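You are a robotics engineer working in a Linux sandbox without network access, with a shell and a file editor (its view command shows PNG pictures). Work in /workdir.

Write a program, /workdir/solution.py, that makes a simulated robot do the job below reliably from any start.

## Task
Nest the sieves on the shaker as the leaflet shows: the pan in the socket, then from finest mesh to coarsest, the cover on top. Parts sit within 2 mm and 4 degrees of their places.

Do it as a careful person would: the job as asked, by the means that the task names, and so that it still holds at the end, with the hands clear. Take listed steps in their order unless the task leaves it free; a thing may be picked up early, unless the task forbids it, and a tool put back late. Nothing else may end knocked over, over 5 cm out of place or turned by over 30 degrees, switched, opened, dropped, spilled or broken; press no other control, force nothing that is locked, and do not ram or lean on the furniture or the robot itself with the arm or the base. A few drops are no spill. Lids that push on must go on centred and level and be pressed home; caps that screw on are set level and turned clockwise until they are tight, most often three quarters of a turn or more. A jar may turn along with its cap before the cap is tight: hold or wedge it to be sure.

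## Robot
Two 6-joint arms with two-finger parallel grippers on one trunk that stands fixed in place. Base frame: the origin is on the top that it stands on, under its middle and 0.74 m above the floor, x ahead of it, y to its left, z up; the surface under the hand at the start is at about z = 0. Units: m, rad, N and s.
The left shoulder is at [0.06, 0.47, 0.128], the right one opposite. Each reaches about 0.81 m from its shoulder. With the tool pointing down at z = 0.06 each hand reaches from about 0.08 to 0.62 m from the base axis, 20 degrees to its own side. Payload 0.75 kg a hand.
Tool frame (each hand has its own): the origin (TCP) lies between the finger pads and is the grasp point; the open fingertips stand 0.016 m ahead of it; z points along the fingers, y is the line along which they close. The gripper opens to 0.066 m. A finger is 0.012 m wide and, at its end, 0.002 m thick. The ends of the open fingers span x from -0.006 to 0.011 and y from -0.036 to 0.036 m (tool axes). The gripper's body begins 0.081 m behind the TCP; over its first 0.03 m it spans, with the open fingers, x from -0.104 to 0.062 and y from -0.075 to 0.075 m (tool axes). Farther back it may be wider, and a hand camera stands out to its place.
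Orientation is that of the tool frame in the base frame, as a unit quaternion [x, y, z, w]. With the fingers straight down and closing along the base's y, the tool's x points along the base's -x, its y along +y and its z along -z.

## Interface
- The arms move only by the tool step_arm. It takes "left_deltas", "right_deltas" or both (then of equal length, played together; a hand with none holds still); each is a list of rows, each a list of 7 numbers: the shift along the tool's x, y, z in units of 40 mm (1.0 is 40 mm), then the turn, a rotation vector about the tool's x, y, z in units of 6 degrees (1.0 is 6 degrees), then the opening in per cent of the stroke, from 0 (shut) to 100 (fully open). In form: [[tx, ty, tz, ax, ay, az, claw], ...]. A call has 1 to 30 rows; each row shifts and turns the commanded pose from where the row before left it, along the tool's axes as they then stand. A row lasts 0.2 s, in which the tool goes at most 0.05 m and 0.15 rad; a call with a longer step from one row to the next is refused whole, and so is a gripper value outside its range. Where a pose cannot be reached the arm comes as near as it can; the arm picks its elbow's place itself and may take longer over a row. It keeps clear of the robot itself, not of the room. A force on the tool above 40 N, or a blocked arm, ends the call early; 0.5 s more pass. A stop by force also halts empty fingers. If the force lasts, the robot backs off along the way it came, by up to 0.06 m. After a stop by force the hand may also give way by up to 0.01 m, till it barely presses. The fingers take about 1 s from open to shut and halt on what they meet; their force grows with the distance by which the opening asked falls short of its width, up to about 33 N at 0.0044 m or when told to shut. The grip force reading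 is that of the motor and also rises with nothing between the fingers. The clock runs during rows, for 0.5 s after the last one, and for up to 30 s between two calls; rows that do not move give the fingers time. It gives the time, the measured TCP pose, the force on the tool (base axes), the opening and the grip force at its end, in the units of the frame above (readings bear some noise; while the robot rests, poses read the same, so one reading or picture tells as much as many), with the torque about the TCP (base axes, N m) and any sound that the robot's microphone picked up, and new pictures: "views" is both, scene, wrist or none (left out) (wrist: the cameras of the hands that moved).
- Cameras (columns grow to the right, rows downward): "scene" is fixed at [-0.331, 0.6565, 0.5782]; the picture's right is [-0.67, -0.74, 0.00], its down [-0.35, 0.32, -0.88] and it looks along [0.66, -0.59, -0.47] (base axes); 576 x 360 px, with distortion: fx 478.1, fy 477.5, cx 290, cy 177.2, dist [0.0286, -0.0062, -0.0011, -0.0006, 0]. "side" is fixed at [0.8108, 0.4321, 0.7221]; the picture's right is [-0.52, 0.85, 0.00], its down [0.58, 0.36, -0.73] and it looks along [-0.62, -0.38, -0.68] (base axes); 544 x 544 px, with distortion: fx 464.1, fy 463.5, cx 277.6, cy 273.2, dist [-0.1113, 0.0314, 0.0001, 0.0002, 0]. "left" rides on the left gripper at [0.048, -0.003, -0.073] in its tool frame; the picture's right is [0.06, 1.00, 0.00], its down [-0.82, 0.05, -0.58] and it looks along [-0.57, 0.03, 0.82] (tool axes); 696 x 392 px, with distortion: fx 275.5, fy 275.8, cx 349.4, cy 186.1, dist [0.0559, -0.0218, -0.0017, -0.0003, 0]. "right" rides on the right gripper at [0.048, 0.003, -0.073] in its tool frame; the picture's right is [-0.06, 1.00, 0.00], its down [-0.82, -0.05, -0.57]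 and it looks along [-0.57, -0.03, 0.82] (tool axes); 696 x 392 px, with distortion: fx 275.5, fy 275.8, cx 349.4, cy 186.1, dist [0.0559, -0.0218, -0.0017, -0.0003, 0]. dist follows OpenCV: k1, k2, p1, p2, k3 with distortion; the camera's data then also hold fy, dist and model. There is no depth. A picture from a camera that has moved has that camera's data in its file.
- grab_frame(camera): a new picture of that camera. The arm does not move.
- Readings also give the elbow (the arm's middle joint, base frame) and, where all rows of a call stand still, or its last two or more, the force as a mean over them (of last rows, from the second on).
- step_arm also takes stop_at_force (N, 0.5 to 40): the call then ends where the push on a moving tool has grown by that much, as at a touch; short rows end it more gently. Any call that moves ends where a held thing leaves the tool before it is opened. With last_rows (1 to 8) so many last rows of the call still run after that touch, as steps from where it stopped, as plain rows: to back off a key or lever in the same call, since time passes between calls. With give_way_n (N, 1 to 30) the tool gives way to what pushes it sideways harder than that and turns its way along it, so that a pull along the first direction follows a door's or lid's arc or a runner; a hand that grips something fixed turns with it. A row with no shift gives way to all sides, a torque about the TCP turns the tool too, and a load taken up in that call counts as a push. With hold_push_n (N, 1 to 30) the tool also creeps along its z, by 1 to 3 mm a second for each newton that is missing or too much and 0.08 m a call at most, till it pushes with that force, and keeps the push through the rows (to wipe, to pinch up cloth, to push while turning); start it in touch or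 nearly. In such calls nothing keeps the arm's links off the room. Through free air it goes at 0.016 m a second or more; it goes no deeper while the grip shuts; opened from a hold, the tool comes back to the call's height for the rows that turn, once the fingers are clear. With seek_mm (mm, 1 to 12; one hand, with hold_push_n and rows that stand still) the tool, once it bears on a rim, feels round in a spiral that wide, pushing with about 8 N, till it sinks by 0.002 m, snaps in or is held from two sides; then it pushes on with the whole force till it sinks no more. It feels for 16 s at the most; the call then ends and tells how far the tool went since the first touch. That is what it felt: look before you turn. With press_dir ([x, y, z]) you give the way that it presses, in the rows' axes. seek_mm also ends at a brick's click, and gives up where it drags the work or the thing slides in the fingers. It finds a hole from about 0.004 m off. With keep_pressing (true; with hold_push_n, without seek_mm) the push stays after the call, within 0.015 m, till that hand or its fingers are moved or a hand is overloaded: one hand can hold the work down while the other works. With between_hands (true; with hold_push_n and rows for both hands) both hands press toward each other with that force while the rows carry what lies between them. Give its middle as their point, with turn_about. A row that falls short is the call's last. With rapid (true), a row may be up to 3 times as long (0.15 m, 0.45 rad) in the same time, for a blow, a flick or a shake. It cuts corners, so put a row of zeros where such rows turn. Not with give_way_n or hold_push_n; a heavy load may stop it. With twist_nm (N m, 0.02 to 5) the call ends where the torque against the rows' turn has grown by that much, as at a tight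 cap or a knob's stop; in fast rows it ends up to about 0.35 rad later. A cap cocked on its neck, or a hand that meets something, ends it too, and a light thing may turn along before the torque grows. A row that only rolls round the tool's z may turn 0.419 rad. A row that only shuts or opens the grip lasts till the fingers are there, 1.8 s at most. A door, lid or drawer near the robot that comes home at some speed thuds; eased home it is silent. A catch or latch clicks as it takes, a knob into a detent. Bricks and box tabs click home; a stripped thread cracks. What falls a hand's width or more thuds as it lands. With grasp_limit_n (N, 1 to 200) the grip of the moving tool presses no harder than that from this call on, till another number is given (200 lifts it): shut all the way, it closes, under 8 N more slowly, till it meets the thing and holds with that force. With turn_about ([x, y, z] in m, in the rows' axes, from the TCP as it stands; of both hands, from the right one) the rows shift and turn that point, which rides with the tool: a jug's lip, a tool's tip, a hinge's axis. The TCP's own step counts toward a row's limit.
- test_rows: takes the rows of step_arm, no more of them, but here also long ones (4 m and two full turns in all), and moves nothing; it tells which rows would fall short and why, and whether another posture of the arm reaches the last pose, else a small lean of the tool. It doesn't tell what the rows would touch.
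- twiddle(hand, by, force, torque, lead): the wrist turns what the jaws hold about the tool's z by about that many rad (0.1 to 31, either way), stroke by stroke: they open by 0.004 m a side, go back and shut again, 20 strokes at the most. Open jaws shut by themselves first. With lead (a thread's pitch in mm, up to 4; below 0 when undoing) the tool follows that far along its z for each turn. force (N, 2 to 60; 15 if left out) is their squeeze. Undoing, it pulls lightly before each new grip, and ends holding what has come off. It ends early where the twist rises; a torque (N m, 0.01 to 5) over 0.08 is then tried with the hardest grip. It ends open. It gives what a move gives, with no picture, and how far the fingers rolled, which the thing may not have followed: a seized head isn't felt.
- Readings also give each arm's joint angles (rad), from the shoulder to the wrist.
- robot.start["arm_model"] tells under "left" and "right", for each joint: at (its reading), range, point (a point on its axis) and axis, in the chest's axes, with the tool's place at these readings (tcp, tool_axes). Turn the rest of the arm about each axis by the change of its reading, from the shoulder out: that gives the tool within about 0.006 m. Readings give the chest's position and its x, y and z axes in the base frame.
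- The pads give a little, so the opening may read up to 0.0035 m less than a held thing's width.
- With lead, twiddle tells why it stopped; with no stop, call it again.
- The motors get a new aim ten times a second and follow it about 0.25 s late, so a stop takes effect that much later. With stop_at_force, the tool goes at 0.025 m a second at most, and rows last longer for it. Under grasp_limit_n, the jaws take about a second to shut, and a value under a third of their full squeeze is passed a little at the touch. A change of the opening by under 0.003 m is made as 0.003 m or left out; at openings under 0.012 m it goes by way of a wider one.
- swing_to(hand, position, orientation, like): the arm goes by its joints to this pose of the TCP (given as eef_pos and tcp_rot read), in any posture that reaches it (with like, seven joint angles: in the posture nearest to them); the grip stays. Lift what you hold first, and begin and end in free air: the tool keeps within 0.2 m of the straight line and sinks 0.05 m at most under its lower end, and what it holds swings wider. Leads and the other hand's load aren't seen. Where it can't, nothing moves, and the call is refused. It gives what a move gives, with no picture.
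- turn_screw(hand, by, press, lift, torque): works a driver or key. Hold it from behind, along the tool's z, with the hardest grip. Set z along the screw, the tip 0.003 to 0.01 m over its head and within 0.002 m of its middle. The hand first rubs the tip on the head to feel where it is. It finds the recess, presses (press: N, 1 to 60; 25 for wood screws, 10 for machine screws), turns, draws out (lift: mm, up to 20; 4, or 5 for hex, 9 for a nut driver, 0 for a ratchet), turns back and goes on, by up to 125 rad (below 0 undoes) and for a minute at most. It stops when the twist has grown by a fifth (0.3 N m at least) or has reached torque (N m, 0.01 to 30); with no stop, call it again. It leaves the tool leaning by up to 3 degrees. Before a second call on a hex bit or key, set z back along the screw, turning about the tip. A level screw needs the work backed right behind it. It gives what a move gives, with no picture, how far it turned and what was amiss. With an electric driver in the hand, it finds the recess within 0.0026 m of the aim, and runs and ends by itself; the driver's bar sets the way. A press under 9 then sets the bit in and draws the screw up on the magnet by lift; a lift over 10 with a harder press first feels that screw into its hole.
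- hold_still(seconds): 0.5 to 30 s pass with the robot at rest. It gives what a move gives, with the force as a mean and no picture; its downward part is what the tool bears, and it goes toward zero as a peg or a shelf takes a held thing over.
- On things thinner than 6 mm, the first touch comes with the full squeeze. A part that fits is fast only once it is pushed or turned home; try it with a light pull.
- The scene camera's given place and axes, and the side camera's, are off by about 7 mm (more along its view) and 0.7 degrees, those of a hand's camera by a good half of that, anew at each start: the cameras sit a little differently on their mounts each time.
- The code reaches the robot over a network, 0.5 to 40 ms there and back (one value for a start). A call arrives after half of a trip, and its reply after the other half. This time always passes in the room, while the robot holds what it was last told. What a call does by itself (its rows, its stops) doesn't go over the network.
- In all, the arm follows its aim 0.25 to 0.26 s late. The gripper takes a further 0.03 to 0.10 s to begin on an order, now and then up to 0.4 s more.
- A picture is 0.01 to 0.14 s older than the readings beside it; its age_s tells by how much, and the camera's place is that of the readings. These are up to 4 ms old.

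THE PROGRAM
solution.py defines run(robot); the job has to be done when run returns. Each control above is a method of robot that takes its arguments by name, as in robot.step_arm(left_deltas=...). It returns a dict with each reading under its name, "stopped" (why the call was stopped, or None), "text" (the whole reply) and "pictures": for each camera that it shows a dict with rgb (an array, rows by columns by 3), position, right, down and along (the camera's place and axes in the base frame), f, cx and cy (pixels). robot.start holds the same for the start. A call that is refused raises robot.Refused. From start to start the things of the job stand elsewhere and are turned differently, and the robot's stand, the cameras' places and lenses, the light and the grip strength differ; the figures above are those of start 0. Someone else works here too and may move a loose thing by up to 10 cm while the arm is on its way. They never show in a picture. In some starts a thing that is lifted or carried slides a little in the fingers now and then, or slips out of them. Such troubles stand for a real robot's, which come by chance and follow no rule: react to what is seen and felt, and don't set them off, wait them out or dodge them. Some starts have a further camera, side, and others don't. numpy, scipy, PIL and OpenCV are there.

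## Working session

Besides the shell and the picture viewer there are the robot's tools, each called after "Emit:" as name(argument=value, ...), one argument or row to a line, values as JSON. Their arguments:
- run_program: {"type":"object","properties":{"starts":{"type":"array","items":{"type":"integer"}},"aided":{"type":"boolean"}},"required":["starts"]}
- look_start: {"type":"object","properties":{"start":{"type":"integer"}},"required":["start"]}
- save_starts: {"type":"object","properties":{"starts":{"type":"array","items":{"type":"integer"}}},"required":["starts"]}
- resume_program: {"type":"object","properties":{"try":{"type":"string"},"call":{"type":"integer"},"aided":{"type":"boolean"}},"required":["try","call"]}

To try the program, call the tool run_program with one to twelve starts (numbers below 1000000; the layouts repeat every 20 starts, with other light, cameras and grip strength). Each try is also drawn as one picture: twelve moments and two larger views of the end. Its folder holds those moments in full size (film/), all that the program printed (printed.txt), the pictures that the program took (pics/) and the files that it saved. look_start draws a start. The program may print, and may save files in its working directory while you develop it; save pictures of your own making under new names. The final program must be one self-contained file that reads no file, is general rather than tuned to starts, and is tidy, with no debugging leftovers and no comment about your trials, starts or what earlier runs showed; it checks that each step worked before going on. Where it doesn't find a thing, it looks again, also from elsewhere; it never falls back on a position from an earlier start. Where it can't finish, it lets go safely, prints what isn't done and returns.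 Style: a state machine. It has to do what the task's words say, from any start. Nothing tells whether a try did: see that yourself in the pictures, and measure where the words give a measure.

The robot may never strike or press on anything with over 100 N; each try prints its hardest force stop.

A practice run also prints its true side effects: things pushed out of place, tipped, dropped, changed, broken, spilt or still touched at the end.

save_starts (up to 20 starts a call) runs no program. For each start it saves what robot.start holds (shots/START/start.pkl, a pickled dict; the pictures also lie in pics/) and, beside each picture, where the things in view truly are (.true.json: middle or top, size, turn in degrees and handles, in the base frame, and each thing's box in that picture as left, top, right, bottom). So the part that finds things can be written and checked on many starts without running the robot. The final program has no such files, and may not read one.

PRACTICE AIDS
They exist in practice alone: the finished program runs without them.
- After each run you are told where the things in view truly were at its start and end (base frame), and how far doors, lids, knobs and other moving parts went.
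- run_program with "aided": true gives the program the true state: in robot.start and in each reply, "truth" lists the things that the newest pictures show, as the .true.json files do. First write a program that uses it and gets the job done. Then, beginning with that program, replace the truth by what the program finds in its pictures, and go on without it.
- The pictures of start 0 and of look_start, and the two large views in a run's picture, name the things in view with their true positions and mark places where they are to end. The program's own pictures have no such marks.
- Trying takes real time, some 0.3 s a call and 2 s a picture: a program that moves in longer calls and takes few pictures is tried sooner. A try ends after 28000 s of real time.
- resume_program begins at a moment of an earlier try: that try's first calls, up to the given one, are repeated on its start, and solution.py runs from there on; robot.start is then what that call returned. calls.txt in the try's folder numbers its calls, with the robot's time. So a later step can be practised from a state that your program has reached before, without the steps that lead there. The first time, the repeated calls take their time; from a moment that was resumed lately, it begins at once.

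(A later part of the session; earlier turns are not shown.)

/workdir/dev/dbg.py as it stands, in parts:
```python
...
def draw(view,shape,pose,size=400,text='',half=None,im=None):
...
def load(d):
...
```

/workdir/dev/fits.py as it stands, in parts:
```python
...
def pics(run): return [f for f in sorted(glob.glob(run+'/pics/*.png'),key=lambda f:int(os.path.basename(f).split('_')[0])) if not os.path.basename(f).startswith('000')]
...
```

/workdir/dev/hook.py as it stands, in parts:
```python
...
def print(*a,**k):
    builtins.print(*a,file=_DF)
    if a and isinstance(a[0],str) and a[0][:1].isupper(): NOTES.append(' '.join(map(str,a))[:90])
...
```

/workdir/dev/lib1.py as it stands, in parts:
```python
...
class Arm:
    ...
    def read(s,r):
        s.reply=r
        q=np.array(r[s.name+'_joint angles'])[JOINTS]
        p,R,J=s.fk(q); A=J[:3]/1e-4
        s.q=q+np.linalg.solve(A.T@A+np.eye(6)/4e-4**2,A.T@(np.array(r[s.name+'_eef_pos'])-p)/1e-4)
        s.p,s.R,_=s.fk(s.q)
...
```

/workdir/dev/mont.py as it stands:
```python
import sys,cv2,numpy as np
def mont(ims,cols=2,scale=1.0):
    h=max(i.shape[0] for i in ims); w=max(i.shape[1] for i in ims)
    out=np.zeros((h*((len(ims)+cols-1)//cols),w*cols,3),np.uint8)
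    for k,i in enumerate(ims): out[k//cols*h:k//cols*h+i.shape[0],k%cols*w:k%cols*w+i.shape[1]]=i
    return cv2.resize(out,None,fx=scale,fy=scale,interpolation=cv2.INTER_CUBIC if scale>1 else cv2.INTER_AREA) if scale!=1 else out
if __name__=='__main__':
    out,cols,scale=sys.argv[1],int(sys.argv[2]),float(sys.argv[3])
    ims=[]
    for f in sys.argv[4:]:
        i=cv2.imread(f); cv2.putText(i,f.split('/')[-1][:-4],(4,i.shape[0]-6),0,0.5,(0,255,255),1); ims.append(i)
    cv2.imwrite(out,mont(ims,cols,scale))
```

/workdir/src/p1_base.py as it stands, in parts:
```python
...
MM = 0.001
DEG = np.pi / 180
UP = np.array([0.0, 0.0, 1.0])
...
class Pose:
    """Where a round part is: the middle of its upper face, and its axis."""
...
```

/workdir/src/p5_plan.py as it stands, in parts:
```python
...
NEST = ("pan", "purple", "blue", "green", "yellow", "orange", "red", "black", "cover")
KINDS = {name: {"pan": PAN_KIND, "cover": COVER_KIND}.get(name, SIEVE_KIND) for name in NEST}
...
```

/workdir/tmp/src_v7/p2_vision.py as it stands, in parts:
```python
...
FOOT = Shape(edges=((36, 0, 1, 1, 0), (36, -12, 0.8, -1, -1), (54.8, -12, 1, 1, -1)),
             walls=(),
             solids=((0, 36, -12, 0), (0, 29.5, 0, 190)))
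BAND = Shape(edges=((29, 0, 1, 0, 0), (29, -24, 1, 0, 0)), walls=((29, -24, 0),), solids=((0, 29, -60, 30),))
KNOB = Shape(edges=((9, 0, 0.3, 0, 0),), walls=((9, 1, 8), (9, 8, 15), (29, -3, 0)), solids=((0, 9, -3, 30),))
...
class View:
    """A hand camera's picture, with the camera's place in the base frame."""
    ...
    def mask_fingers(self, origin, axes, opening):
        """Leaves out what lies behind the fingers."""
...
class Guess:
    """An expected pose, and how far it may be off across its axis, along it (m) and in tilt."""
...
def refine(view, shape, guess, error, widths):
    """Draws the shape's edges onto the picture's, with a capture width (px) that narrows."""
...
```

View /workdir/tmp/a.png

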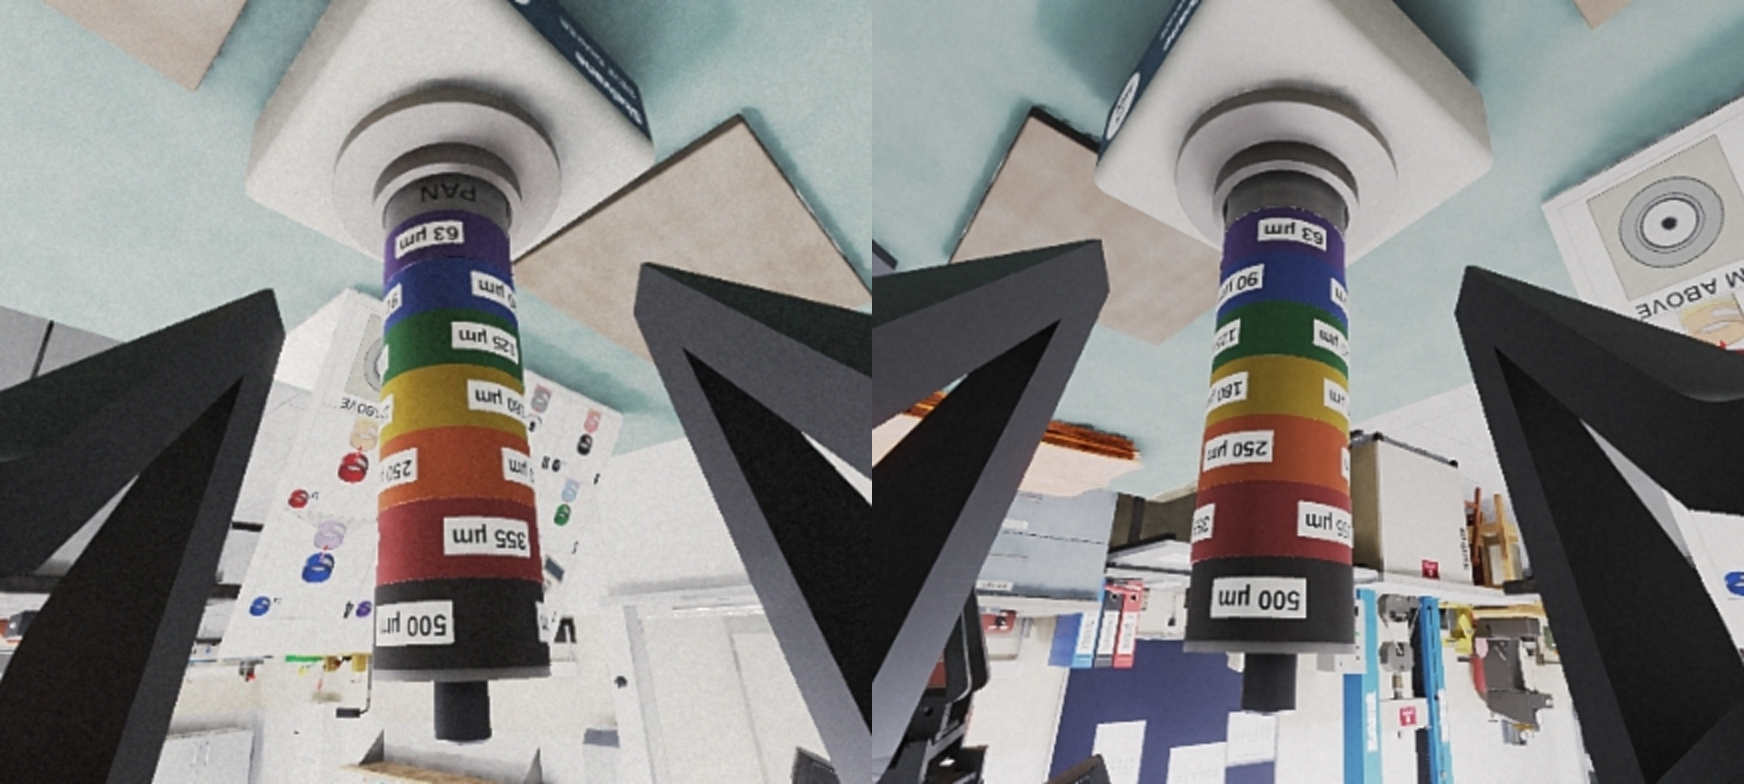

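View /workdir/runs/029_start123/film.png

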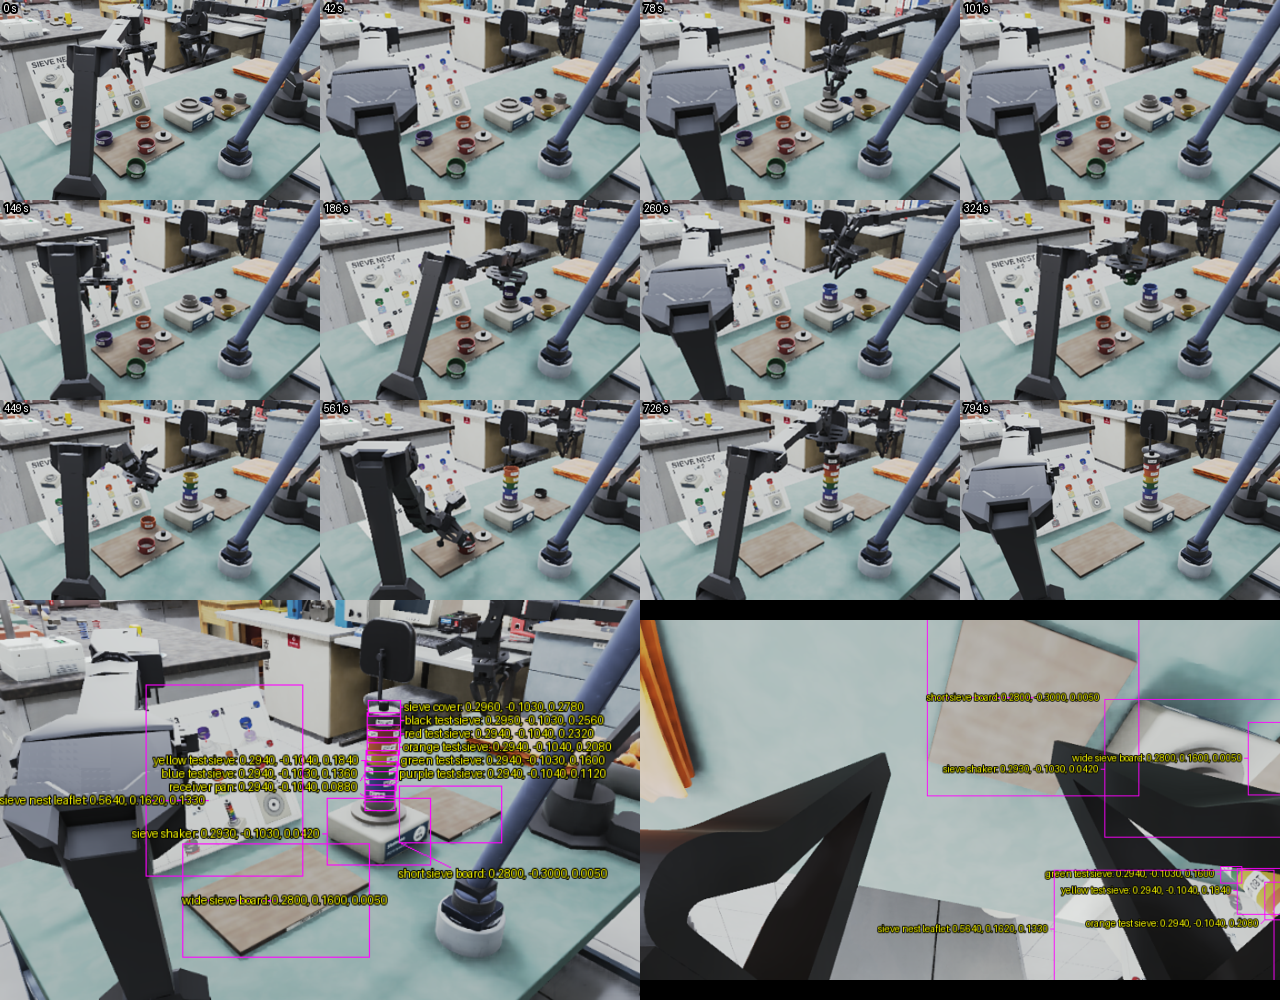

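```bash
cd /workdir && cat dev/hook.py 2>/dev/null | head -120; ls dev; cat dev/dbg.py | head -40; cat dev/build.py
```

```text
# ======== development hooks
import pickle, time, traceback, builtins
_DF=open('debug.txt','w',buffering=1); NOTES=[]
def print(*a,**k):
    builtins.print(*a,file=_DF)
    if a and isinstance(a[0],str) and a[0][:1].isupper(): NOTES.append(' '.join(map(str,a))[:90])
np.set_printoptions(precision=1, suppress=True, linewidth=200)
LOG=dict(fits=[],moves=[],truth=[]); ST=dict(n=0,state='',truth={},job=None,quiet=0)
def _short(n): return n.split()[0] if 'test' in n else n.split()[-1]
_shoot=Arm.shoot
def shoot(s):
    g=s.robot.grab_frame
    class R:
        def grab_frame(_,camera):
            r=g(camera=camera); ST['n']+=1; r['pictures'][camera]['n']=ST['n']
            ST['truth']={_short(t['name']):t for t in r.get('truth') or []}; LOG['truth'].append(ST['truth']); return r
    rb=s.robot; s.robot=R()
    try: return _shoot(s)
    finally: s.robot=rb
Arm.shoot=shoot
_vi=View.__init__
def vi(s,picture,*a): _vi(s,picture,*a); s.n=picture.get('n',0); s.meta={k:v for k,v in picture.items() if k!='rgb'}
View.__init__=vi
_mask=View.mask_fingers
def mask(s,*a): s.maskargs=a; _mask(s,*a)
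View.mask_fingers=mask
_locate=locate
SH={id(v):k for k,v in list(globals().items()) if isinstance(v,Shape)}
def locate(view,shape,guess,*a,**k):
    f=_locate(view,shape,guess,*a,**k)
    if not ST['quiet']:
        P=lambda p:(p.top,p.axis); j=ST['job']
        LOG['fits'].append(dict(n=view.n,state=ST['state'],name=NEST[min(j.level,8)],shape=SH.get(id(shape)),meta=view.meta,eye=view.eye,axes=view.axes,mask=view.maskargs,screens=[(a,P(b)) for a,b in view.screens],guess=(P(guess.pose),guess.across,guess.along,guess.tilt),fit=P(f.pose),match=f.match,shown=f.shown,arm=view.arm.name))
        print('   fit#%d pic%d %s m%.2f s%.2f d'%(len(LOG['fits'])-1,view.n,SH.get(id(shape)),f.match,f.shown),(f.pose.top-guess.pose.top)/MM,'tilt',f.pose.axis[:2]/DEG,'tool',f.pose.into(*view.tool).top/MM)
    return f
def quiet(fn):
    def w(*a,**k):
        ST['quiet']+=1
        try: return fn(*a,**k)
        finally: ST['quiet']-=1
    return w
_ff=quiet(find_fallen)
def find_fallen(view,*a):
    f=_ff(view,*a); print('   fallen pic',view.n,f and ('m%.2f'%f.match,f.pose.top/MM,f.pose.axis*100)); return f
_scan=quiet(Job.scan)
def scan(s,view,*a):
    r=_scan(s,view,*a); print('   scan pic',view.n,{n:round(float(f.match),2) for n,f in r.items()},'socket' in s.world.latest)
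    LOG.setdefault('scans',[]).append(dict(n=view.n,meta=view.meta,eye=view.eye,axes=view.axes,mask=view.maskargs,level=s.level,arm=view.arm.name)); return r
Job.scan=scan
_nudge=Arm.nudge
def nudge(s,shift,*a,**k):
    p=s.pose[0]; _nudge(s,shift,*a,**k); j=ST['job']; h=turn(UP*s.chain.heading(p)).T; ex=''
    if j.held and ST['state'] in('lower',): ex='err %s'%(h@(j.held.out_of(*s.pose).top-j.target.top)/MM)
    print('     nudge',h@shift/MM,(a[0]/DEG if a else ''),'got',h@(s.pose[0]-p)/MM,'lag',((s.chain.solve(*s.aim)-s.read)*1000).round(),ex)
Arm.nudge=nudge
_tj=Arm.turn_joints
def tj(s,dq):
    p=s.pose[0]; _tj(s,dq); j=ST['job']; h=turn(UP*s.chain.heading(p)).T; ex=''
    if j.held and ST['state'] in('lower',): ex='err %s'%(h@(j.held.out_of(*s.pose).top-j.target.top)/MM)
    print('     nudge dq',(dq*1000).round(),'got',h@(s.pose[0]-p)/MM,'lag',((s.chain.solve(*s.aim)-s.read)*1000).round(),ex)
Arm.turn_joints=tj
_play=Arm.play
def play(s,aims):
    r0=s.read; a0=s.chain.solve(*s.aim); way=[s.chain.solve(*a) for a in aims[-3:]]
    try: _play(s,aims)
    finally: LOG['moves'].append(dict(state=ST['state'],arm=s.name,a0=a0,r0=r0,aim=s.chain.solve(*s.aim),read=s.read,way=way,n=len(aims),held=bool(ST['job'].held),off=s.offsets))
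Arm.play=play
_travel=Arm.travel
def travel(s,ps):
    _travel(s,ps); print('     travel',len(ps),'to',s.chain.pose(ps[-1])[0]/MM,'short',(s.pose[0]-s.chain.pose(ps[-1])[0])/MM)
Arm.travel=travel
_record=World.record
def record(s,name,view,pose,*a,**k):
    _record(s,name,view,pose,*a,**k); x=s.sightings[-1]
    LOG.setdefault('sight',[]).append(dict(name=name,arm=x.arm.name,read=x.read,seen=(x.seen.top,x.seen.axis),track=x.track,upright=x.upright,n=view.n,state=ST['state'],level=ST['job'].level,shift=x.arm.shift))
World.record=record
def tr(n):
    t=ST['truth'].get(n); return (np.round(np.array(t['centre'])*1000).astype(int).tolist(),t['tilt']) if t else None
def wrap(name):
    fn=getattr(Job,name)
    def w(s):
        ST['state']=name; ST['job']=s; t0=time.process_time()
        print('>',name,NEST[min(s.level,8)],s.arm and s.arm.name,'try',s.spent[s.level]); ST.setdefault('path',[]).append(name)
        r=fn(s)
        if name in('choose',) and s.grasp and s.level<9: print('   grasp cost %.1f lean %.0f swerve %.0f'%(s.grasp.cost(s.world.latest[s.name].pose,s.posts(s.name),[]) if s.name in s.world.latest else 0,s.grasp.lean/DEG,(s.grasp.heading-s.grasp.arm.chain.heading(s.world.sightings[-1].pose.top))/DEG),'offsets',s.arm.offsets/DEG)
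        if name in('align','lower','release') and ST['truth']:
            l=s.level; print('   truth',NEST[l],tr(NEST[l]),'on',tr(NEST[l-1] if l else 'shaker'))
        if name=='gauge' and s.level:
            T={}
            for t in LOG['truth']: T.update(t)
            tru=[(np.array(T[n]['centre'])-T['shaker']['centre'])[:2]/MM if n in T and 'shaker' in T else None for n in NEST[:s.level+1]]
            print('   gauge',s.name,' '.join('(%.1f,%.1f)'%tuple(a[:2]/MM) for a in s.astray[1:]),'true',tru[-1]); ST.setdefault('gauges',[]).append(round(float(norm(np.array(s.astray)).max()/MM),1))
            LOG.setdefault('gauge',[]).append(dict(name=s.name,astray=np.array(s.astray),true=tru,low=ST.get('low')))
        if name=='lower' and s.held: ST['low']=dict(arm=s.arm.name,err=s.held.out_of(*s.arm.pose).top-s.target.top,axis=s.held.out_of(*s.arm.pose).axis,h=s.arm.chain.heading(s.target.top),n=ST['n']); print('   final err',ST['low']['err']/MM)
        if name=='grip': print('   opening',s.arm.opening)
        return r
    w.__name__=name; setattr(Job,name,w)
for _n in STATES: wrap(_n)
_so=side_offsets
def side_offsets(v,socket,stack):
    r=_so(v,socket,stack); print('   side pic%d %s'%(v.n,v.arm.name),np.array(r)[:,2]/MM)
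    LOG.setdefault('side',[]).append(dict(n=v.n,meta=v.meta,eye=v.eye,axes=v.axes,mask=v.maskargs,arm=v.arm.name,socket=socket,level=ST['job'].level)); return r
def run(robot):
    j=Job(robot); ST['job']=j; LOG['start']={k:({c:{a:b for a,b in p.items() if a!='rgb'} for c,p in v.items()} if k=='pictures' else v) for k,v in robot.start.items()}
    try:
        (PRELUDE if 'PRELUDE' in globals() else Job.run)(j)
    except Exception: traceback.print_exc(file=__import__('sys').stdout)
    finally:
        pickle.dump(LOG,open('log.pkl','wb'))
        odd=Counter(p for p in ST['path'] if p in('stand_up','shift','search','retry','inspect','withdraw','lost','set_down','recover','abandon'))
        builtins.print('END level',j.level,'pics',ST['n'],'cpu',round(time.process_time()),dict(odd),NOTES[:8],'gauges',ST.get('gauges'))
alignstat.py
an1.py
an2.py
an3.py
an4.py
an5.py
an6.py
an7.py
armsim.py
brief.py
build.py
coll.py
crop.py
ctl.py
ctl2.py
dbg.py
drift.py
ed.py
entry.py
exp2.py
exp3.py
exp4.py
final.py
fing.py
fing2.py
fits.py
fitstat.py
fp.py
geo.py
hook.py
jm.py
jm2.py
levels.py
levels2.py
lib0.py
lib1.py
missstat.py
mont.py
ov.py
ov2.py
plancheck.py
pre_common.py
pre_data.py
pre_turn.py
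press.py
probe.py
ratio.py
refit.py
reg.py
replay.py
rings.py
sc.py
scanstat.py
scanview.py
show.py
side.py
side2.py
slips.py
snaps.py
t1.py
t2.py
t3.py
t4.py
t5.py
t6.py
t7.py
t8.py
t9.py
under.py
under2.py
updown.py
why.py
import pickle,sys,time,glob
sys.path.insert(0,'/workdir/dev')
from mont import mont
for f in sorted(glob.glob('/workdir/src/p[1-9]*.py')): exec(compile(open(f).read(),f,'exec'))
np.set_printoptions(precision=2,suppress=True,linewidth=200)
def draw(view,shape,pose,size=400,text='',half=None,im=None):
    pts,pix,nor,w,sh,_=view.trace(shape,pose.top[None],pose.axis[None],48)
    c=view.project(pose.top-pose.axis*0.008); half=half or view.scale(pose.top)*(48 if shape is not SOCKET else 65)
    k=size/2/half; M=np.array([[k,0,size/2-k*c[0]],[0,k,size/2-k*c[1]]])
    if im is None: im=cv2.warpAffine((255*(view.image[...,::-1].clip(0,255)/255)**0.75).astype(np.uint8),M,(size,size),flags=cv2.INTER_CUBIC)
    for p,a,b in zip(pix[0],w[0],sh[0]):
        if a>0 and b:
            q=M@[*p,1]; cv2.circle(im,(int(q[0]*8),int(q[1]*8)),8,(255,0,255),-1,cv2.LINE_AA,3)
    cv2.putText(im,text,(3,size-6),0,0.45,(0,255,255),1)
    return im
def short(n): return n.split()[0] if 'test' in n else n.split()[-1]
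def truthmap(T): return {short(t['name']):t for t in T or []}
def shape_of(n): return {'pan':PAN,'cover':COVER,'shaker':SOCKET}.get(n,SIEVE)
def true_top(n,t): return np.array(t['centre'])+UP*{'shaker':0.042,'cover':-0.0035}.get(n,0.0155)
def tool(l,h): return np.array(l[h+'_eef_pos']),Rotation.from_quat(l[h+'_tcp_rot']).as_matrix()
def load(d):
    L=pickle.load(open(d+'/log.pkl','rb')); sh={}
    for h in('left','right'):
        sh[h]=camera_shift([(l['pictures'][h],*tool(l,h)) for l in L if l['tag']=='start' or (l['tag']=='survey' and l['hand']==h)])
    out=[]
    for l in L[1:]:
        h=l['hand']; p,R=tool(l,h); v=View(l['pictures'][h],R@sh[h]); v.mask_fingers(p,R,l[h+'_opening']); out.append((l,v))
    return out,sh
import glob,sys,re
s=''.join(open(f).read() for f in sorted(glob.glob('/workdir/src/p[0-9]*.py')))
s=re.sub(r'\n{4,}','\n\n\n',s)
if 'debug' in sys.argv:
    st=re.findall(r'\n    def (\w+)\(self\):',s[s.index('# ---- the states'):])
    s+='\nSTATES=%r\n'%[x for x in st if x!='plan']+open('/workdir/dev/hook.py').read()
for a in sys.argv[2:]: s+=open(a).read()
open('/workdir/solution.py','w').write(s); compile(s,'s','exec'); print(len(s.splitlines()),'lines')
```

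```bash
cd /workdir && cat src/p3_find.py
```

```text
# ---------------------------------------------------------------- finding things

WORK_AREA = (-0.02, 0.60), (-0.60, 0.52)

# Each sieve's hue: the angle of (log red/green, log blue/green), in degrees.
HUES = {"purple": 75, "blue": 114, "green": -142, "yellow": -80, "orange": -29, "red": 1}


def table_grid(cell, height):
    xs, ys = (np.arange(low, high, cell) for low, high in WORK_AREA)
    return np.stack(np.broadcast_arrays(xs[None], ys[:, None], height), -1)


def round_spots(view, height, radii, count):
    """The places at a height where the picture shows most of a ring between two radii (mm)."""
    cell = 1.5 * MM
    grid = table_grid(cell, height)
    pixels = view.project(grid)
    shown = view.shows(grid, pixels) & (norm(grid - view.eye) < 0.55)
    edges = edge_field(sample(cv2.GaussianBlur(view.image, (0, 0), 0.6), pixels), 1.0) * shown[..., None]
    span = np.arange(-radii[1] - 3, radii[1] + 3.1, cell / MM)
    dx, dy = np.meshgrid(span - span.mean(), span - span.mean())
    reach = np.maximum(np.hypot(dx, dy), 1)
    band = np.clip(np.minimum(reach - radii[0], radii[1] - reach) / 3 + 0.5, 0, 1)
    band /= band.sum() * reach ** 2
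    score = sum(cv2.filter2D(edges[..., i], -1, kernel)
                for i, kernel in enumerate((band * (dx * dx - dy * dy), band * 2 * dx * dy)))
    peaks = (score == cv2.dilate(score, np.ones((19, 19)))) & (score > 0.1)
    return grid[peaks][np.argsort(-score[peaks])[:count]]


def tints(view, pose):
    """The median colours of a part's rim, of its inner wall and of the floor inside it."""
    frame, eye = local_frames(pose.top, pose.axis, view.eye)
    angle = np.linspace(0, 2 * np.pi, 40, endpoint=False)
    ring = np.stack([np.cos(angle), np.sin(angle), 0 * angle], -1)
    colours = []
    for circles in (((27.8, 0),), ((26, -5), (26, -10), (26, -15), (29.5, -3), (29.5, -20)),
                    ((10, -21.5), (15, -21.5), (19, -21.5))):
        local = np.vstack([radius * ring + height * UP for radius, height in circles])
        points = pose.top + MM * local @ frame
        pixels = view.project(points)
        use = view.shows(points, pixels) & ~hidden(SIEVE.solids, local, eye)
        colours.append(np.median(sample(view.image, pixels)[use], 0) if use.sum() > 3 else np.full(3, np.nan))
    return colours


def identify(view, pose):
    """Which sieve, or the pan, a fitted ring is; its floor is grey and gives the white balance."""
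    rim, wall, floor = (colour + 1 for colour in tints(view, pose))
    if np.isnan(rim + wall + floor).any() or np.ptp(np.log(floor)) > 0.2:
        return None
    red, green, blue = np.log(wall / floor)
    if np.hypot(red - green, blue - green) > 0.18:
        hue = np.arctan2(blue - green, red - green) / DEG
        gaps = {name: abs((hue - known + 180) % 360 - 180) for name, known in HUES.items()}
        name = min(gaps, key=gaps.get)
        return name if gaps[name] < 25 else None
    if wall.mean() < 0.5 * floor.mean() and rim.mean() < 0.85 * floor.mean():
        return "black"
    return "pan" if rim.mean() > 1.03 * floor.mean() else None


def is_cover(view, pose):
    """Whether a fitted disc is light grey with a darker knob."""
    frame, _ = local_frames(pose.top, pose.axis, view.eye)
    spots = np.array([[0, 20, 0], [0, -20, 0], [20, 0, 0], [14, 14, 0], [14, -14, 0], [0, 0, 17]])
    colours = sample(view.image, view.project(pose.top + MM * spots @ frame)) + 1
    disc = np.median(colours[:5], 0)
    return np.ptp(np.log(disc)) < 0.2 and colours[5].mean() < 0.95 * disc.mean()


def sunk(pose):
    """Whether a sieve or the pan with this pose would reach well below the table."""
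    return pose.raised(-0.0155).top[2] < 0.004


def looks_real(view, name, fit):
    """Whether a fit may start a new sighting: clear, steeply from above (unlike a print) and of the right colours."""
    ray = unit(view.eye - fit.pose.top)
    steep = tilt(ray) < 50 * DEG and ray @ fit.pose.axis > np.cos(53 * DEG) and not fit.pose.fallen
    if not steep or fit.shown < 0.55 or fit.match < {"cover": 0.68, "pan": 0.6, "black": 0.56}.get(name, 0.52):
        return False
    return is_cover(view, fit.pose) if name == "cover" else identify(view, fit.pose) == name


def bears_out(view, name, fit):
    """Whether a fit confirms a thing at the place where it is expected."""
    if norm(fit.error) > 3.3 or (name != "cover" and sunk(fit.pose)):
        return False
    if name == "socket":
        return fit.worth > 0.37
    colour = identify(view, fit.pose)
    return fit.worth > (0.38 if name == "pan" else 0.5) and (colour == name or colour not in HUES)


def either_way_up(view, fit):
    """The fit of an upright sieve, unless that of one upside down is clearly better."""
    if fit.match > 0.72 and not sunk(fit.pose):
        return fit
    ray = view.eye - fit.pose.top
    skirt = fit.pose.top + ray * max(0.036 - fit.pose.top[2], 0) / ray[2]
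    other = locate(view, FALLEN_SIEVE, Guess(Pose(skirt - 0.03 * UP, -UP), 4 * MM, 5 * MM, 10 * DEG))
    return other if other.match > fit.match + (-0.03 if sunk(fit.pose) else 0.07) else fit


def find_parts(view, wanted, heights):
    """The best fit for each wanted part in view whose top is near one of the heights."""
    found = {}
    for spot in np.vstack([round_spots(view, height, (21, 33), 12) for height in heights]):
        guess = Guess(Pose(spot, UP), 8 * MM, 12 * MM, 13 * DEG)
        fit = locate(view, SIEVE, guess, 1)
        name = identify(view, fit.pose)
        fits = {}
        if name in wanted and name != "pan" and fit.match > 0.45:
            fits[name] = max(fit, locate(view, SIEVE, replace(guess, pose=fit.pose)), key=lambda fit: fit.match)
        if name not in HUES and fit.match > 0.3:
            if "pan" in wanted:
                fits["pan"] = locate(view, PAN, guess)
            if "cover" in wanted:
                fits["cover"] = locate(view, COVER, replace(guess, pose=guess.pose.raised(-0.018), tilt=8 * DEG))
        real = [name for name, fit in fits.items()
                if abs(fit.pose.top[2] - spot[2]) < 0.03 and looks_real(view, name, fit)]
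        if real:
            name = max(real, key=lambda name: fits[name].worth)
            fit = fits[name] if name in ("pan", "cover") else either_way_up(view, fits[name])
            found[name] = max(fit, found.get(name, fit), key=lambda fit: fit.worth)
    return found


def has_colour(colours, name):
    """Which colours could be those of a part's outside, in any light."""
    red, green, blue = np.moveaxis(np.log(colours + 1), -1, 0)
    strength = np.hypot(red - green, blue - green)
    if name not in HUES:
        return strength < 0.2
    return (strength > 0.3) & (np.cos(np.arctan2(blue - green, red - green) - HUES[name] * DEG) > np.cos(32 * DEG))


def locate_fallen(view, name, shape, guess, likely):
    """Fits a fallen part near a guess, either way round but favouring a likely axis; None if it is not there."""
    poses = guess.pose, Pose(guess.pose.raised(-0.031).top, -guess.pose.axis)
    fit = max((locate(view, shape, replace(guess, pose=pose)) for pose in poses),
              key=lambda fit: fit.match + 0.05 * fit.pose.axis @ likely - sunk(fit.pose))
    frame, eye = local_frames(fit.pose.top, fit.pose.axis, view.eye)
    local = np.array([(radius * np.cos(a), radius * np.sin(a), height) for a in np.linspace(-1.2, 1.2, 15)
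                      for radius, height in ((29, -3), (29, -21), (27.7, -24), (24.2, -31))])
    local = local[~hidden(shape.solids, local, eye)]
    if fit.match < 0.52 or fit.shown < 0.55 or not fit.pose.fallen or len(local) < 8:
        return None
    colour = np.median(sample(view.image, view.project(fit.pose.top + MM * local @ frame)), 0)
    return fit if has_colour(colour, name) else None


def find_fallen(view, name, shape, posts, likely):
    """The best fit for a part that lies on its side or upside down on the table, away from all posts; or None."""
    def free(points):
        return points[(norm(points[:, None, :2] - posts[:, :2]) > posts[:, 2] + 0.008).all(1)]

    poses = [Pose(spot - 0.031 * UP, -UP) for spot in free(round_spots(view, 0.036, (21, 33), 12))[:3]]
    grid = table_grid(6 * MM, 0.034).reshape(-1, 3)
    pixels = view.project(grid)
    tinted = sample(cv2.blur(has_colour(view.image, name).astype(np.float32), (21, 21)), pixels) > 0.2
    grid = free(grid[tinted & view.shows(grid, pixels) & (unit(view.eye - grid)[:, 2] > np.cos(45 * DEG))])
    axes = [np.array([np.cos(angle), np.sin(angle), 0]) for angle in np.arange(0, 360, 15) * DEG]
    if len(grid):
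        scores = np.array([view.rough_score(shape, grid + 0.0155 * axis, 0 * grid + axis, 1.6) for axis in axes])
        for _ in range(5):
            way, spot = np.unravel_index(scores.argmax(), scores.shape)
            poses.append(Pose(grid[spot] + 0.0155 * axes[way], axes[way]))
            scores[:, norm(grid - grid[spot]) < 0.015] = -1
    fits = [locate_fallen(view, name, shape, Guess(pose, 6 * MM, 6 * MM, 8 * DEG), likely) for pose in poses]
    return max((fit for fit in fits if fit and fit.match > 0.58 and fit.shown > 0.8),
               key=lambda fit: fit.worth + 0.05 * fit.pose.axis @ likely, default=None)


def find_socket(view):
    guesses = [Guess(Pose(spot, UP), 8 * MM, 10 * MM, 3 * DEG) for spot in round_spots(view, 0.082, (28, 38), 4)]
    fits = [locate(view, SOCKET, guess) for guess in guesses]
    return max((fit for fit in fits if fit.match > 0.42 and fit.shown > 0.6), key=lambda fit: fit.worth, default=None)


def locate_rim(view, shape, top):
    """Corrects the top of a level, half hidden rim; it keeps its height unless another fits clearly better."""
    kept, freed = (locate(view, shape, Guess(Pose(top, UP), across * MM, along * MM, 0.3 * DEG))
                   for across, along in ((1.5, 0.3), (2.5, 2)))
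    fit = freed if freed.match > kept.match + 0.06 else kept
    return fit.pose.top if fit.match > 0.42 else top


def side_offsets(view, socket, stack):
    """For each shape and height in the nest: the direction across a side view, and its offset that way."""
    foot = refine(view, FOOT, Guess(Pose(socket, UP), 4 * MM, 4 * MM, 1.5 * DEG), np.zeros(5), (4, 3, 2, 1.4, 0.9))
    foot = refine(view, FOOT, Guess(foot.pose, 2 * MM, MM, 2 * DEG), np.zeros(5), (1.4, 0.9, 0.6, 0.6))
    rows = []
    for shape, height in stack:
        place = foot.pose.raised(height)
        part = refine(view, shape, Guess(place, 2 * MM, MM, 0.01 * DEG), np.zeros(5), (3, 2, 1.4, 0.9, 0.6, 0.6))
        across = unit(np.cross(place.axis, place.top - view.eye))
        rows.append(np.r_[across[:2], (part.pose.top - place.top) @ across] * (min(foot.match, part.match) > 0.4))
    return rows
```

```bash
cd /workdir && cat > dev/gset.py <<'E'
# dataset of side views -> tmp/gset.pkl
import sys,json
__name__='x'
exec(open('/workdir/dev/fits.py').read())
D=[]
for run in sorted(glob.glob('runs/02[5-9]_*')+glob.glob('runs/03*_*')):
    if not os.path.exists(run+'/log.pkl'): continue
    L=pickle.load(open(run+'/log.pkl','rb')); P=pics(run)
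    for s in L.get('side',[]):
        T=L['truth'][s['n']-1]
        if 'shaker' not in T: continue
        tr=[(np.array(T[n]['centre'])-T['shaker']['centre'])[:2]/MM if n in T else np.full(2,np.nan) for n in NEST[:s['level']+1]]
        D.append(dict(s,run=run,file=P[s['n']-1],true=np.array(tr)))
pickle.dump(D,open('tmp/gset.pkl','wb')); print(len(D),Counter(d['run'] for d in D)); print(D[-1]['true'], L['truth'][s['n']-1]['cover'])
E
python3 dev/gset.py; sed -n 1,200p src/p5_plan.py
```

```text
232 Counter({'runs/025_start104': 20, 'runs/028_start66': 18, 'runs/028_start70': 18, 'runs/025_start64': 16, 'runs/028_start104': 16, 'runs/028_start61': 16, 'runs/028_start63': 16, 'runs/028_start67': 16, 'runs/028_start68': 16, 'runs/028_start69': 16, 'runs/028_start72': 16, 'runs/028_start74': 16, 'runs/028_start75': 16, 'runs/028_start79': 16})
[[ 0.  0.]
 [ 0.  0.]
 [ 0.  0.]
 [ 0.  0.]
 [ 1.  0.]
 [ 0.  0.]
 [ 0.  0.]
 [ 0.  0.]
 [-1.  0.]] {'name': 'sieve cover', 'centre': [0.233, -0.09, 0.278], 'size': [0.058, 0.058, 0.027], 'yaw': -128.0, 'tilt': 0, 'foot_top_z': [0.264, 0.291]}

# ---------------------------------------------------------------- planning

@dataclass(frozen=True)
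class Kind:
    """How a kind of part is held and seated (m)."""
    shape: Shape
    fallen: Shape   # None if it cannot be stood up again
    width: float    # between the fingers
    crest: float    # its highest point, over its upper face
    tips: float     # the fingertips in the grip, over its upper face
    rise: float     # its upper face when seated, over that of what it sits in
    dip: float      # how far it then reaches into that
    slack: float    # how well the arm has to centre it once it is in; the socket guides the pan
    hull: tuple     # solids, as in a shape, that hide what lies behind it


PAN_KIND = Kind(PAN, FALLEN_PAN, width=58 * MM, crest=0.0, tips=-15.5 * MM, rise=19 * MM, dip=12 * MM,
                slack=3 * MM, hull=((0, 30, -32, 1),))
SIEVE_KIND = Kind(SIEVE, FALLEN_SIEVE, width=58 * MM, crest=0.0, tips=-19 * MM, rise=24 * MM, dip=7 * MM,
                  slack=0.45 * MM, hull=((0, 30, -25, 1), (0, 27, -32, 0)))
COVER_KIND = Kind(COVER, None, width=18 * MM, crest=17 * MM, tips=4.5 * MM, rise=3 * MM, dip=7 * MM,
                  slack=0.45 * MM, hull=((0, 30, -4, 1), (0, 27, -11, 0)))

PLAY = 0.5 * MM     # of each part in the one below it

# From the bottom up: the pan, the 63, 90, 125, 180, 250, 355 and 500 micron sieves, the cover.
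NEST = ("pan", "purple", "blue", "green", "yellow", "orange", "red", "black", "cover")
KINDS = {name: {"pan": PAN_KIND, "cover": COVER_KIND}.get(name, SIEVE_KIND) for name in NEST}

# In the tool frame: the middle of the pads, the fingertips' lower corner, points on the outside of the open hand.
PAD, TIP = MM * np.array([(3, 0, 6), (9, 0, 16)])
HAND = MM * np.array(
    [(x, side * y, z) for side in (-1, 1)
     for xs, y, z in (((-3, 10), 36, 16), ((-5, 13), 39, 3), ((-7, 16), 43, -12), ((-10, 21), 48, -30),
                      ((-14, 28), 65, -55), ((-25, 10, 45), 75, -81), ((-25, 45), 75, -111), ((55,), 15, -65),
                      ((-104, -60, 62), 25, -81), ((-104, 62), 25, -111), ((-40, 40), 35, -150), ((-40, 40), 35, -200))
     for x in xs])

LEANS = np.arange(-25, 56, 5) * DEG     # that the hand can take just over the table
LINK_RADIUS = 0.06                      # of the forearm and the wrist, with an allowance for their sag


def gaps(points, posts):
    """The distance from each point to the table or the nearest upright cylinder (x, y, radius, top)."""
    aside = norm(points[:, None, :2] - posts[:, :2]) - posts[:, 2]
    above = points[:, None, 2] - posts[:, 3]
    outside = np.hypot(np.maximum(aside, 0), np.maximum(above, 0))
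    return np.minimum((outside + np.minimum(np.maximum(aside, above), 0)).min(1), points[:, 2] + 0.006)


def clearance(arm, joints, posts, load=np.zeros((0, 3))):
    """How near the hand, its load and the arm from the elbow on come to anything."""
    origin, axes, points, _ = arm.chain.links(joints)
    links = np.vstack([np.linspace(points[2], points[4], 12), np.linspace(points[4], origin - 0.13 * axes[:, 2], 4)])
    return min(gaps(origin + np.vstack([HAND, load]) @ axes.T, posts).min(), gaps(links, posts).min() - LINK_RADIUS)


def grip_for(kind, lean):
    """Where a part belongs in the tool frame when the tool leans so far from the part's axis."""
    axis = np.array([-np.sin(lean), 0, -np.cos(lean)])
    return Pose(PAD + ((TIP - PAD) @ axis - kind.tips) * axis, axis)


def tool_for(grip, goal, heading, lean=None):
    """The tool pose that puts a part, held with this grip, at a goal; about upright unless a lean is given."""
    axes = pointing(heading, np.arctan2(-grip.axis[0], -grip.axis[2]) if lean is None else lean)
    axes = turn(swing(axes @ grip.axis, goal.axis)) @ axes
    return goal.top - axes @ grip.top, axes


def rims(pose):
    """Points round the upper and the lower edge of a part."""
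    frame, _ = local_frames(pose.top, pose.axis, pose.top + UP)
    ring = [(29 * np.cos(a), 29 * np.sin(a), h) for a in np.arange(8) * np.pi / 4 for h in (0, -31)]
    return pose.top + MM * np.array(ring) @ frame


def hover_for(origin, axes, axis):
    """The pose before a grasp from which the camera sees the whole part."""
    return origin + 0.028 * axis - 0.025 * axes[:, 2], axes


@dataclass(frozen=True)
class Grasp:
    arm: Arm
    heading: float
    lean: float
    grip: Pose

    def tool(self, pose):
        return tool_for(self.grip, pose, self.heading, self.lean)

    def cost(self, pose, posts, tried):
        """How awkward it is to take a part this way; endless if the arm cannot."""
        chain, (origin, axes) = self.arm.chain, self.tool(pose)
        postures = [chain.solve(*tool) for tool in ((origin, axes), hover_for(origin, axes, pose.approach))]
        ease = min(chain.ease(joints) for joints in postures)
        if ease < 0:
            return np.inf
        room = min(clearance(self.arm, joints, posts) for joints in postures)
        again = sum(np.exp(-(norm(rotvec(axes.T @ old.tool(pose)[1])) / (25 * DEG)) ** 2)
                    for old in tried if old.arm is self.arm)
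        return lack(ease, 0.3, 0.15) + lack(room, 0.018, 0.006) + 30 * max(-axes[0, 2] - 0.1, 0) ** 2 + 2 * again


def lack(value, wanted, scale):
    """The charge for a value that falls short of what is wanted."""
    return (max(wanted - value, 0) / scale) ** 2


def grasps_to_nest(arm, kind, pose, seat):
    """The grasps with which an arm could bring an upright part to its seat, each with a charge."""
    chain = arm.chain
    for lean in np.arange(15, 51, 5) * DEG:
        grip = grip_for(kind, lean)
        over_seat = chain.solve(*tool_for(grip, seat.raised(0.035), chain.heading(seat.top)))
        if chain.ease(over_seat) < 0:
            continue
        # A stretched arm sags and overshoots; leaning the tool lets the elbow bend.
        strain = lack(chain.ease(over_seat), 0.3, 0.15) + lack(chain.bend(over_seat), 1, 0.2)
        for swerve in np.arange(-120, 121, 10) * DEG:
            yield (((lean - 25 * DEG) / (20 * DEG)) ** 2 + (swerve / (60 * DEG)) ** 2 + strain,
                   Grasp(arm, chain.heading(pose.top) + swerve, lean, grip))


def grasps_to_turn(arm, pose):
    """The grasps across a fallen part that let a change of the tool's lean turn it toward upright."""
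    spread = 180 if norm(pose.axis[:2]) > 0.3 else 20
    for heading in np.arctan2(pose.axis[1], pose.axis[0]) + np.arange(0, 360, spread) * DEG:
        for lean in LEANS:
            axis = unit(pointing(heading, lean).T @ pose.axis * [1, 0, 1])
            gain = tilt(pose.axis) - min(tilt(pointing(0, last) @ axis) for last in LEANS)
            yield (lack(gain, min(tilt(pose.axis) - 15 * DEG, 80 * DEG), 8 * DEG),
                   Grasp(arm, heading, lean, Pose(PAD + 0.017 * axis, axis)))


def plan_grasp(arms, kind, pose, seat, posts, tried):
    """The best way for either arm to take a part, or None."""
    options = []
    for arm in arms:
        past_nest = arm.side * (pose.top - seat.top)[1] < -0.06
        for charge, grasp in grasps_to_turn(arm, pose) if pose.fallen else grasps_to_nest(arm, kind, pose, seat):
            options.append((charge + 15 * past_nest + grasp.cost(pose, posts, tried), grasp))
    cost, grasp = min(options, key=lambda option: option[0], default=(np.inf, None))
    return grasp if cost < np.inf else None


def plan_stand(arm, held, spots, posts):
    """The tool pose that sets a held part on the freest of some spots of the table, as upright as may be."""
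    chain, options = arm.chain, []
    tilts = {lean: tilt(pointing(0, lean) @ held.axis) for lean in LEANS}
    for spot in spots:
        free = (norm(spot[:2] - posts[:, :2]) - posts[:, 2]).min()
        for lean in sorted(tilts, key=tilts.get)[:3]:
            for swerve in np.arange(-90, 91, 30) * DEG:
                axes = pointing(chain.heading(spot) + swerve, lean)
                load = rims(held) @ axes.T
                origin = np.r_[spot[:2] - load.mean(0)[:2], -load[:, 2].min()]
                joints = chain.solve(origin + 0.005 * UP, axes)
                options.append((lack(free, 0.06, 0.008) + lack(clearance(arm, joints, posts), 0.018, 0.006)
                                + lack(chain.ease(joints), 0.3, 0.08) + tilts[lean] / (6 * DEG)
                                + (swerve / (60 * DEG)) ** 2 + norm(origin - arm.pose[0]) / 0.1, origin, axes))
    return min(options, key=lambda option: option[0])[1:]


def plan_look(arm, point, distance, posts):
    """A posture whose camera looks down on a point, as steeply as the arm can."""
    chain, options = arm.chain, []
    for lean in np.arange(-10, 46, 5) * DEG:
        for swerve in np.arange(-90, 91, 30) * DEG:
            axes = pointing(chain.heading(point) + swerve, lean)
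            joints = chain.solve(point - axes @ (arm.mount[0] + distance * unit(np.array([-0.38, 0, 1]))), axes)
            ease = chain.ease(joints)
            if ease > 0:
                room = clearance(arm, joints, posts)
                options.append((lean + 0.5 * abs(swerve) + 2 * max(0.2 - ease, 0) + 100 * max(0.03 - room, 0), joints))
    return min(options, key=lambda option: option[0])[1] if options else None


def plan_side_look(arm, socket, posts):
    """A posture whose camera sees the nest from the side, about at right angles to the other hand's view."""
    options = []
    for heading in -arm.side * np.arange(45, 81, 5) * DEG:
        joints = arm.chain.solve(socket + turn(UP * heading) @ [-0.13, 0, 0.15], pointing(heading, 30 * DEG))
        room, ease = clearance(arm, joints, posts), arm.chain.ease(joints)
        options.append((abs(heading) + 2 * max(0.2 - ease, 0) + 100 * max(0.035 - room, 0), joints))
    return min(options, key=lambda option: option[0])[1]


def plan_shift(offsets):
    """How to shift the top one of parts with these offsets from the axis, so that the nest stands straightest.

    A part drags the one below it along as soon as its play is used up.
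    """
    steps = np.arange(-2, 2.1, 0.2) * MM
    chain = [np.array([(x, y, 0) for x in steps for y in steps])]
    for offset in offsets[-2::-1]:
        gap = offset - chain[-1]
        chain.append(chain[-1] + unit(gap) * np.minimum(norm(gap), PLAY)[:, None])
```

```bash
cd /workdir && cat > dev/g0.py <<'E'
import sys,json
args=sys.argv[1:]; __name__='x'
exec(open('/workdir/dev/fits.py').read())
D=pickle.load(open('tmp/gset.pkl','rb'))
def gview(d):
    v=View(dict(d['meta'],rgb=cv2.imread(d['file'])[...,::-1])); v.eye,v.axes=d['eye'],d['axes']; v.mask_fingers(*d['mask']); return v
def gfoot(view,socket):
    foot = refine(view, FOOT, Guess(Pose(socket, UP), 4 * MM, 4 * MM, 1.5 * DEG), np.zeros(5), (4, 3, 2, 1.4, 0.9))
    return refine(view, FOOT, Guess(foot.pose, 2 * MM, MM, 2 * DEG), np.zeros(5), (1.4, 0.9, 0.6, 0.6))
def gstack(level):
    heights = np.cumsum([KINDS[name].rise for name in NEST[:level + 1]])
    return [(KNOB if name == "cover" else BAND, height) for name, height in zip(NEST, heights)][1:]
E
cat > dev/g1.py <<'E'
exec(open('/workdir/dev/g0.py').read())
ims=[]
for d in [d for d in D if d['level']==8][2:26:2]:
    v=gview(d); f=gfoot(v,d['socket']); ims.append(draw(v,FOOT,f.pose,480,d['run'][5:]+' %.2f'%f.match,half=68))
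cv2.imwrite('tmp/a.png',mont(ims,4))
E
python3 dev/g1.py
```

```text
(no output)
```

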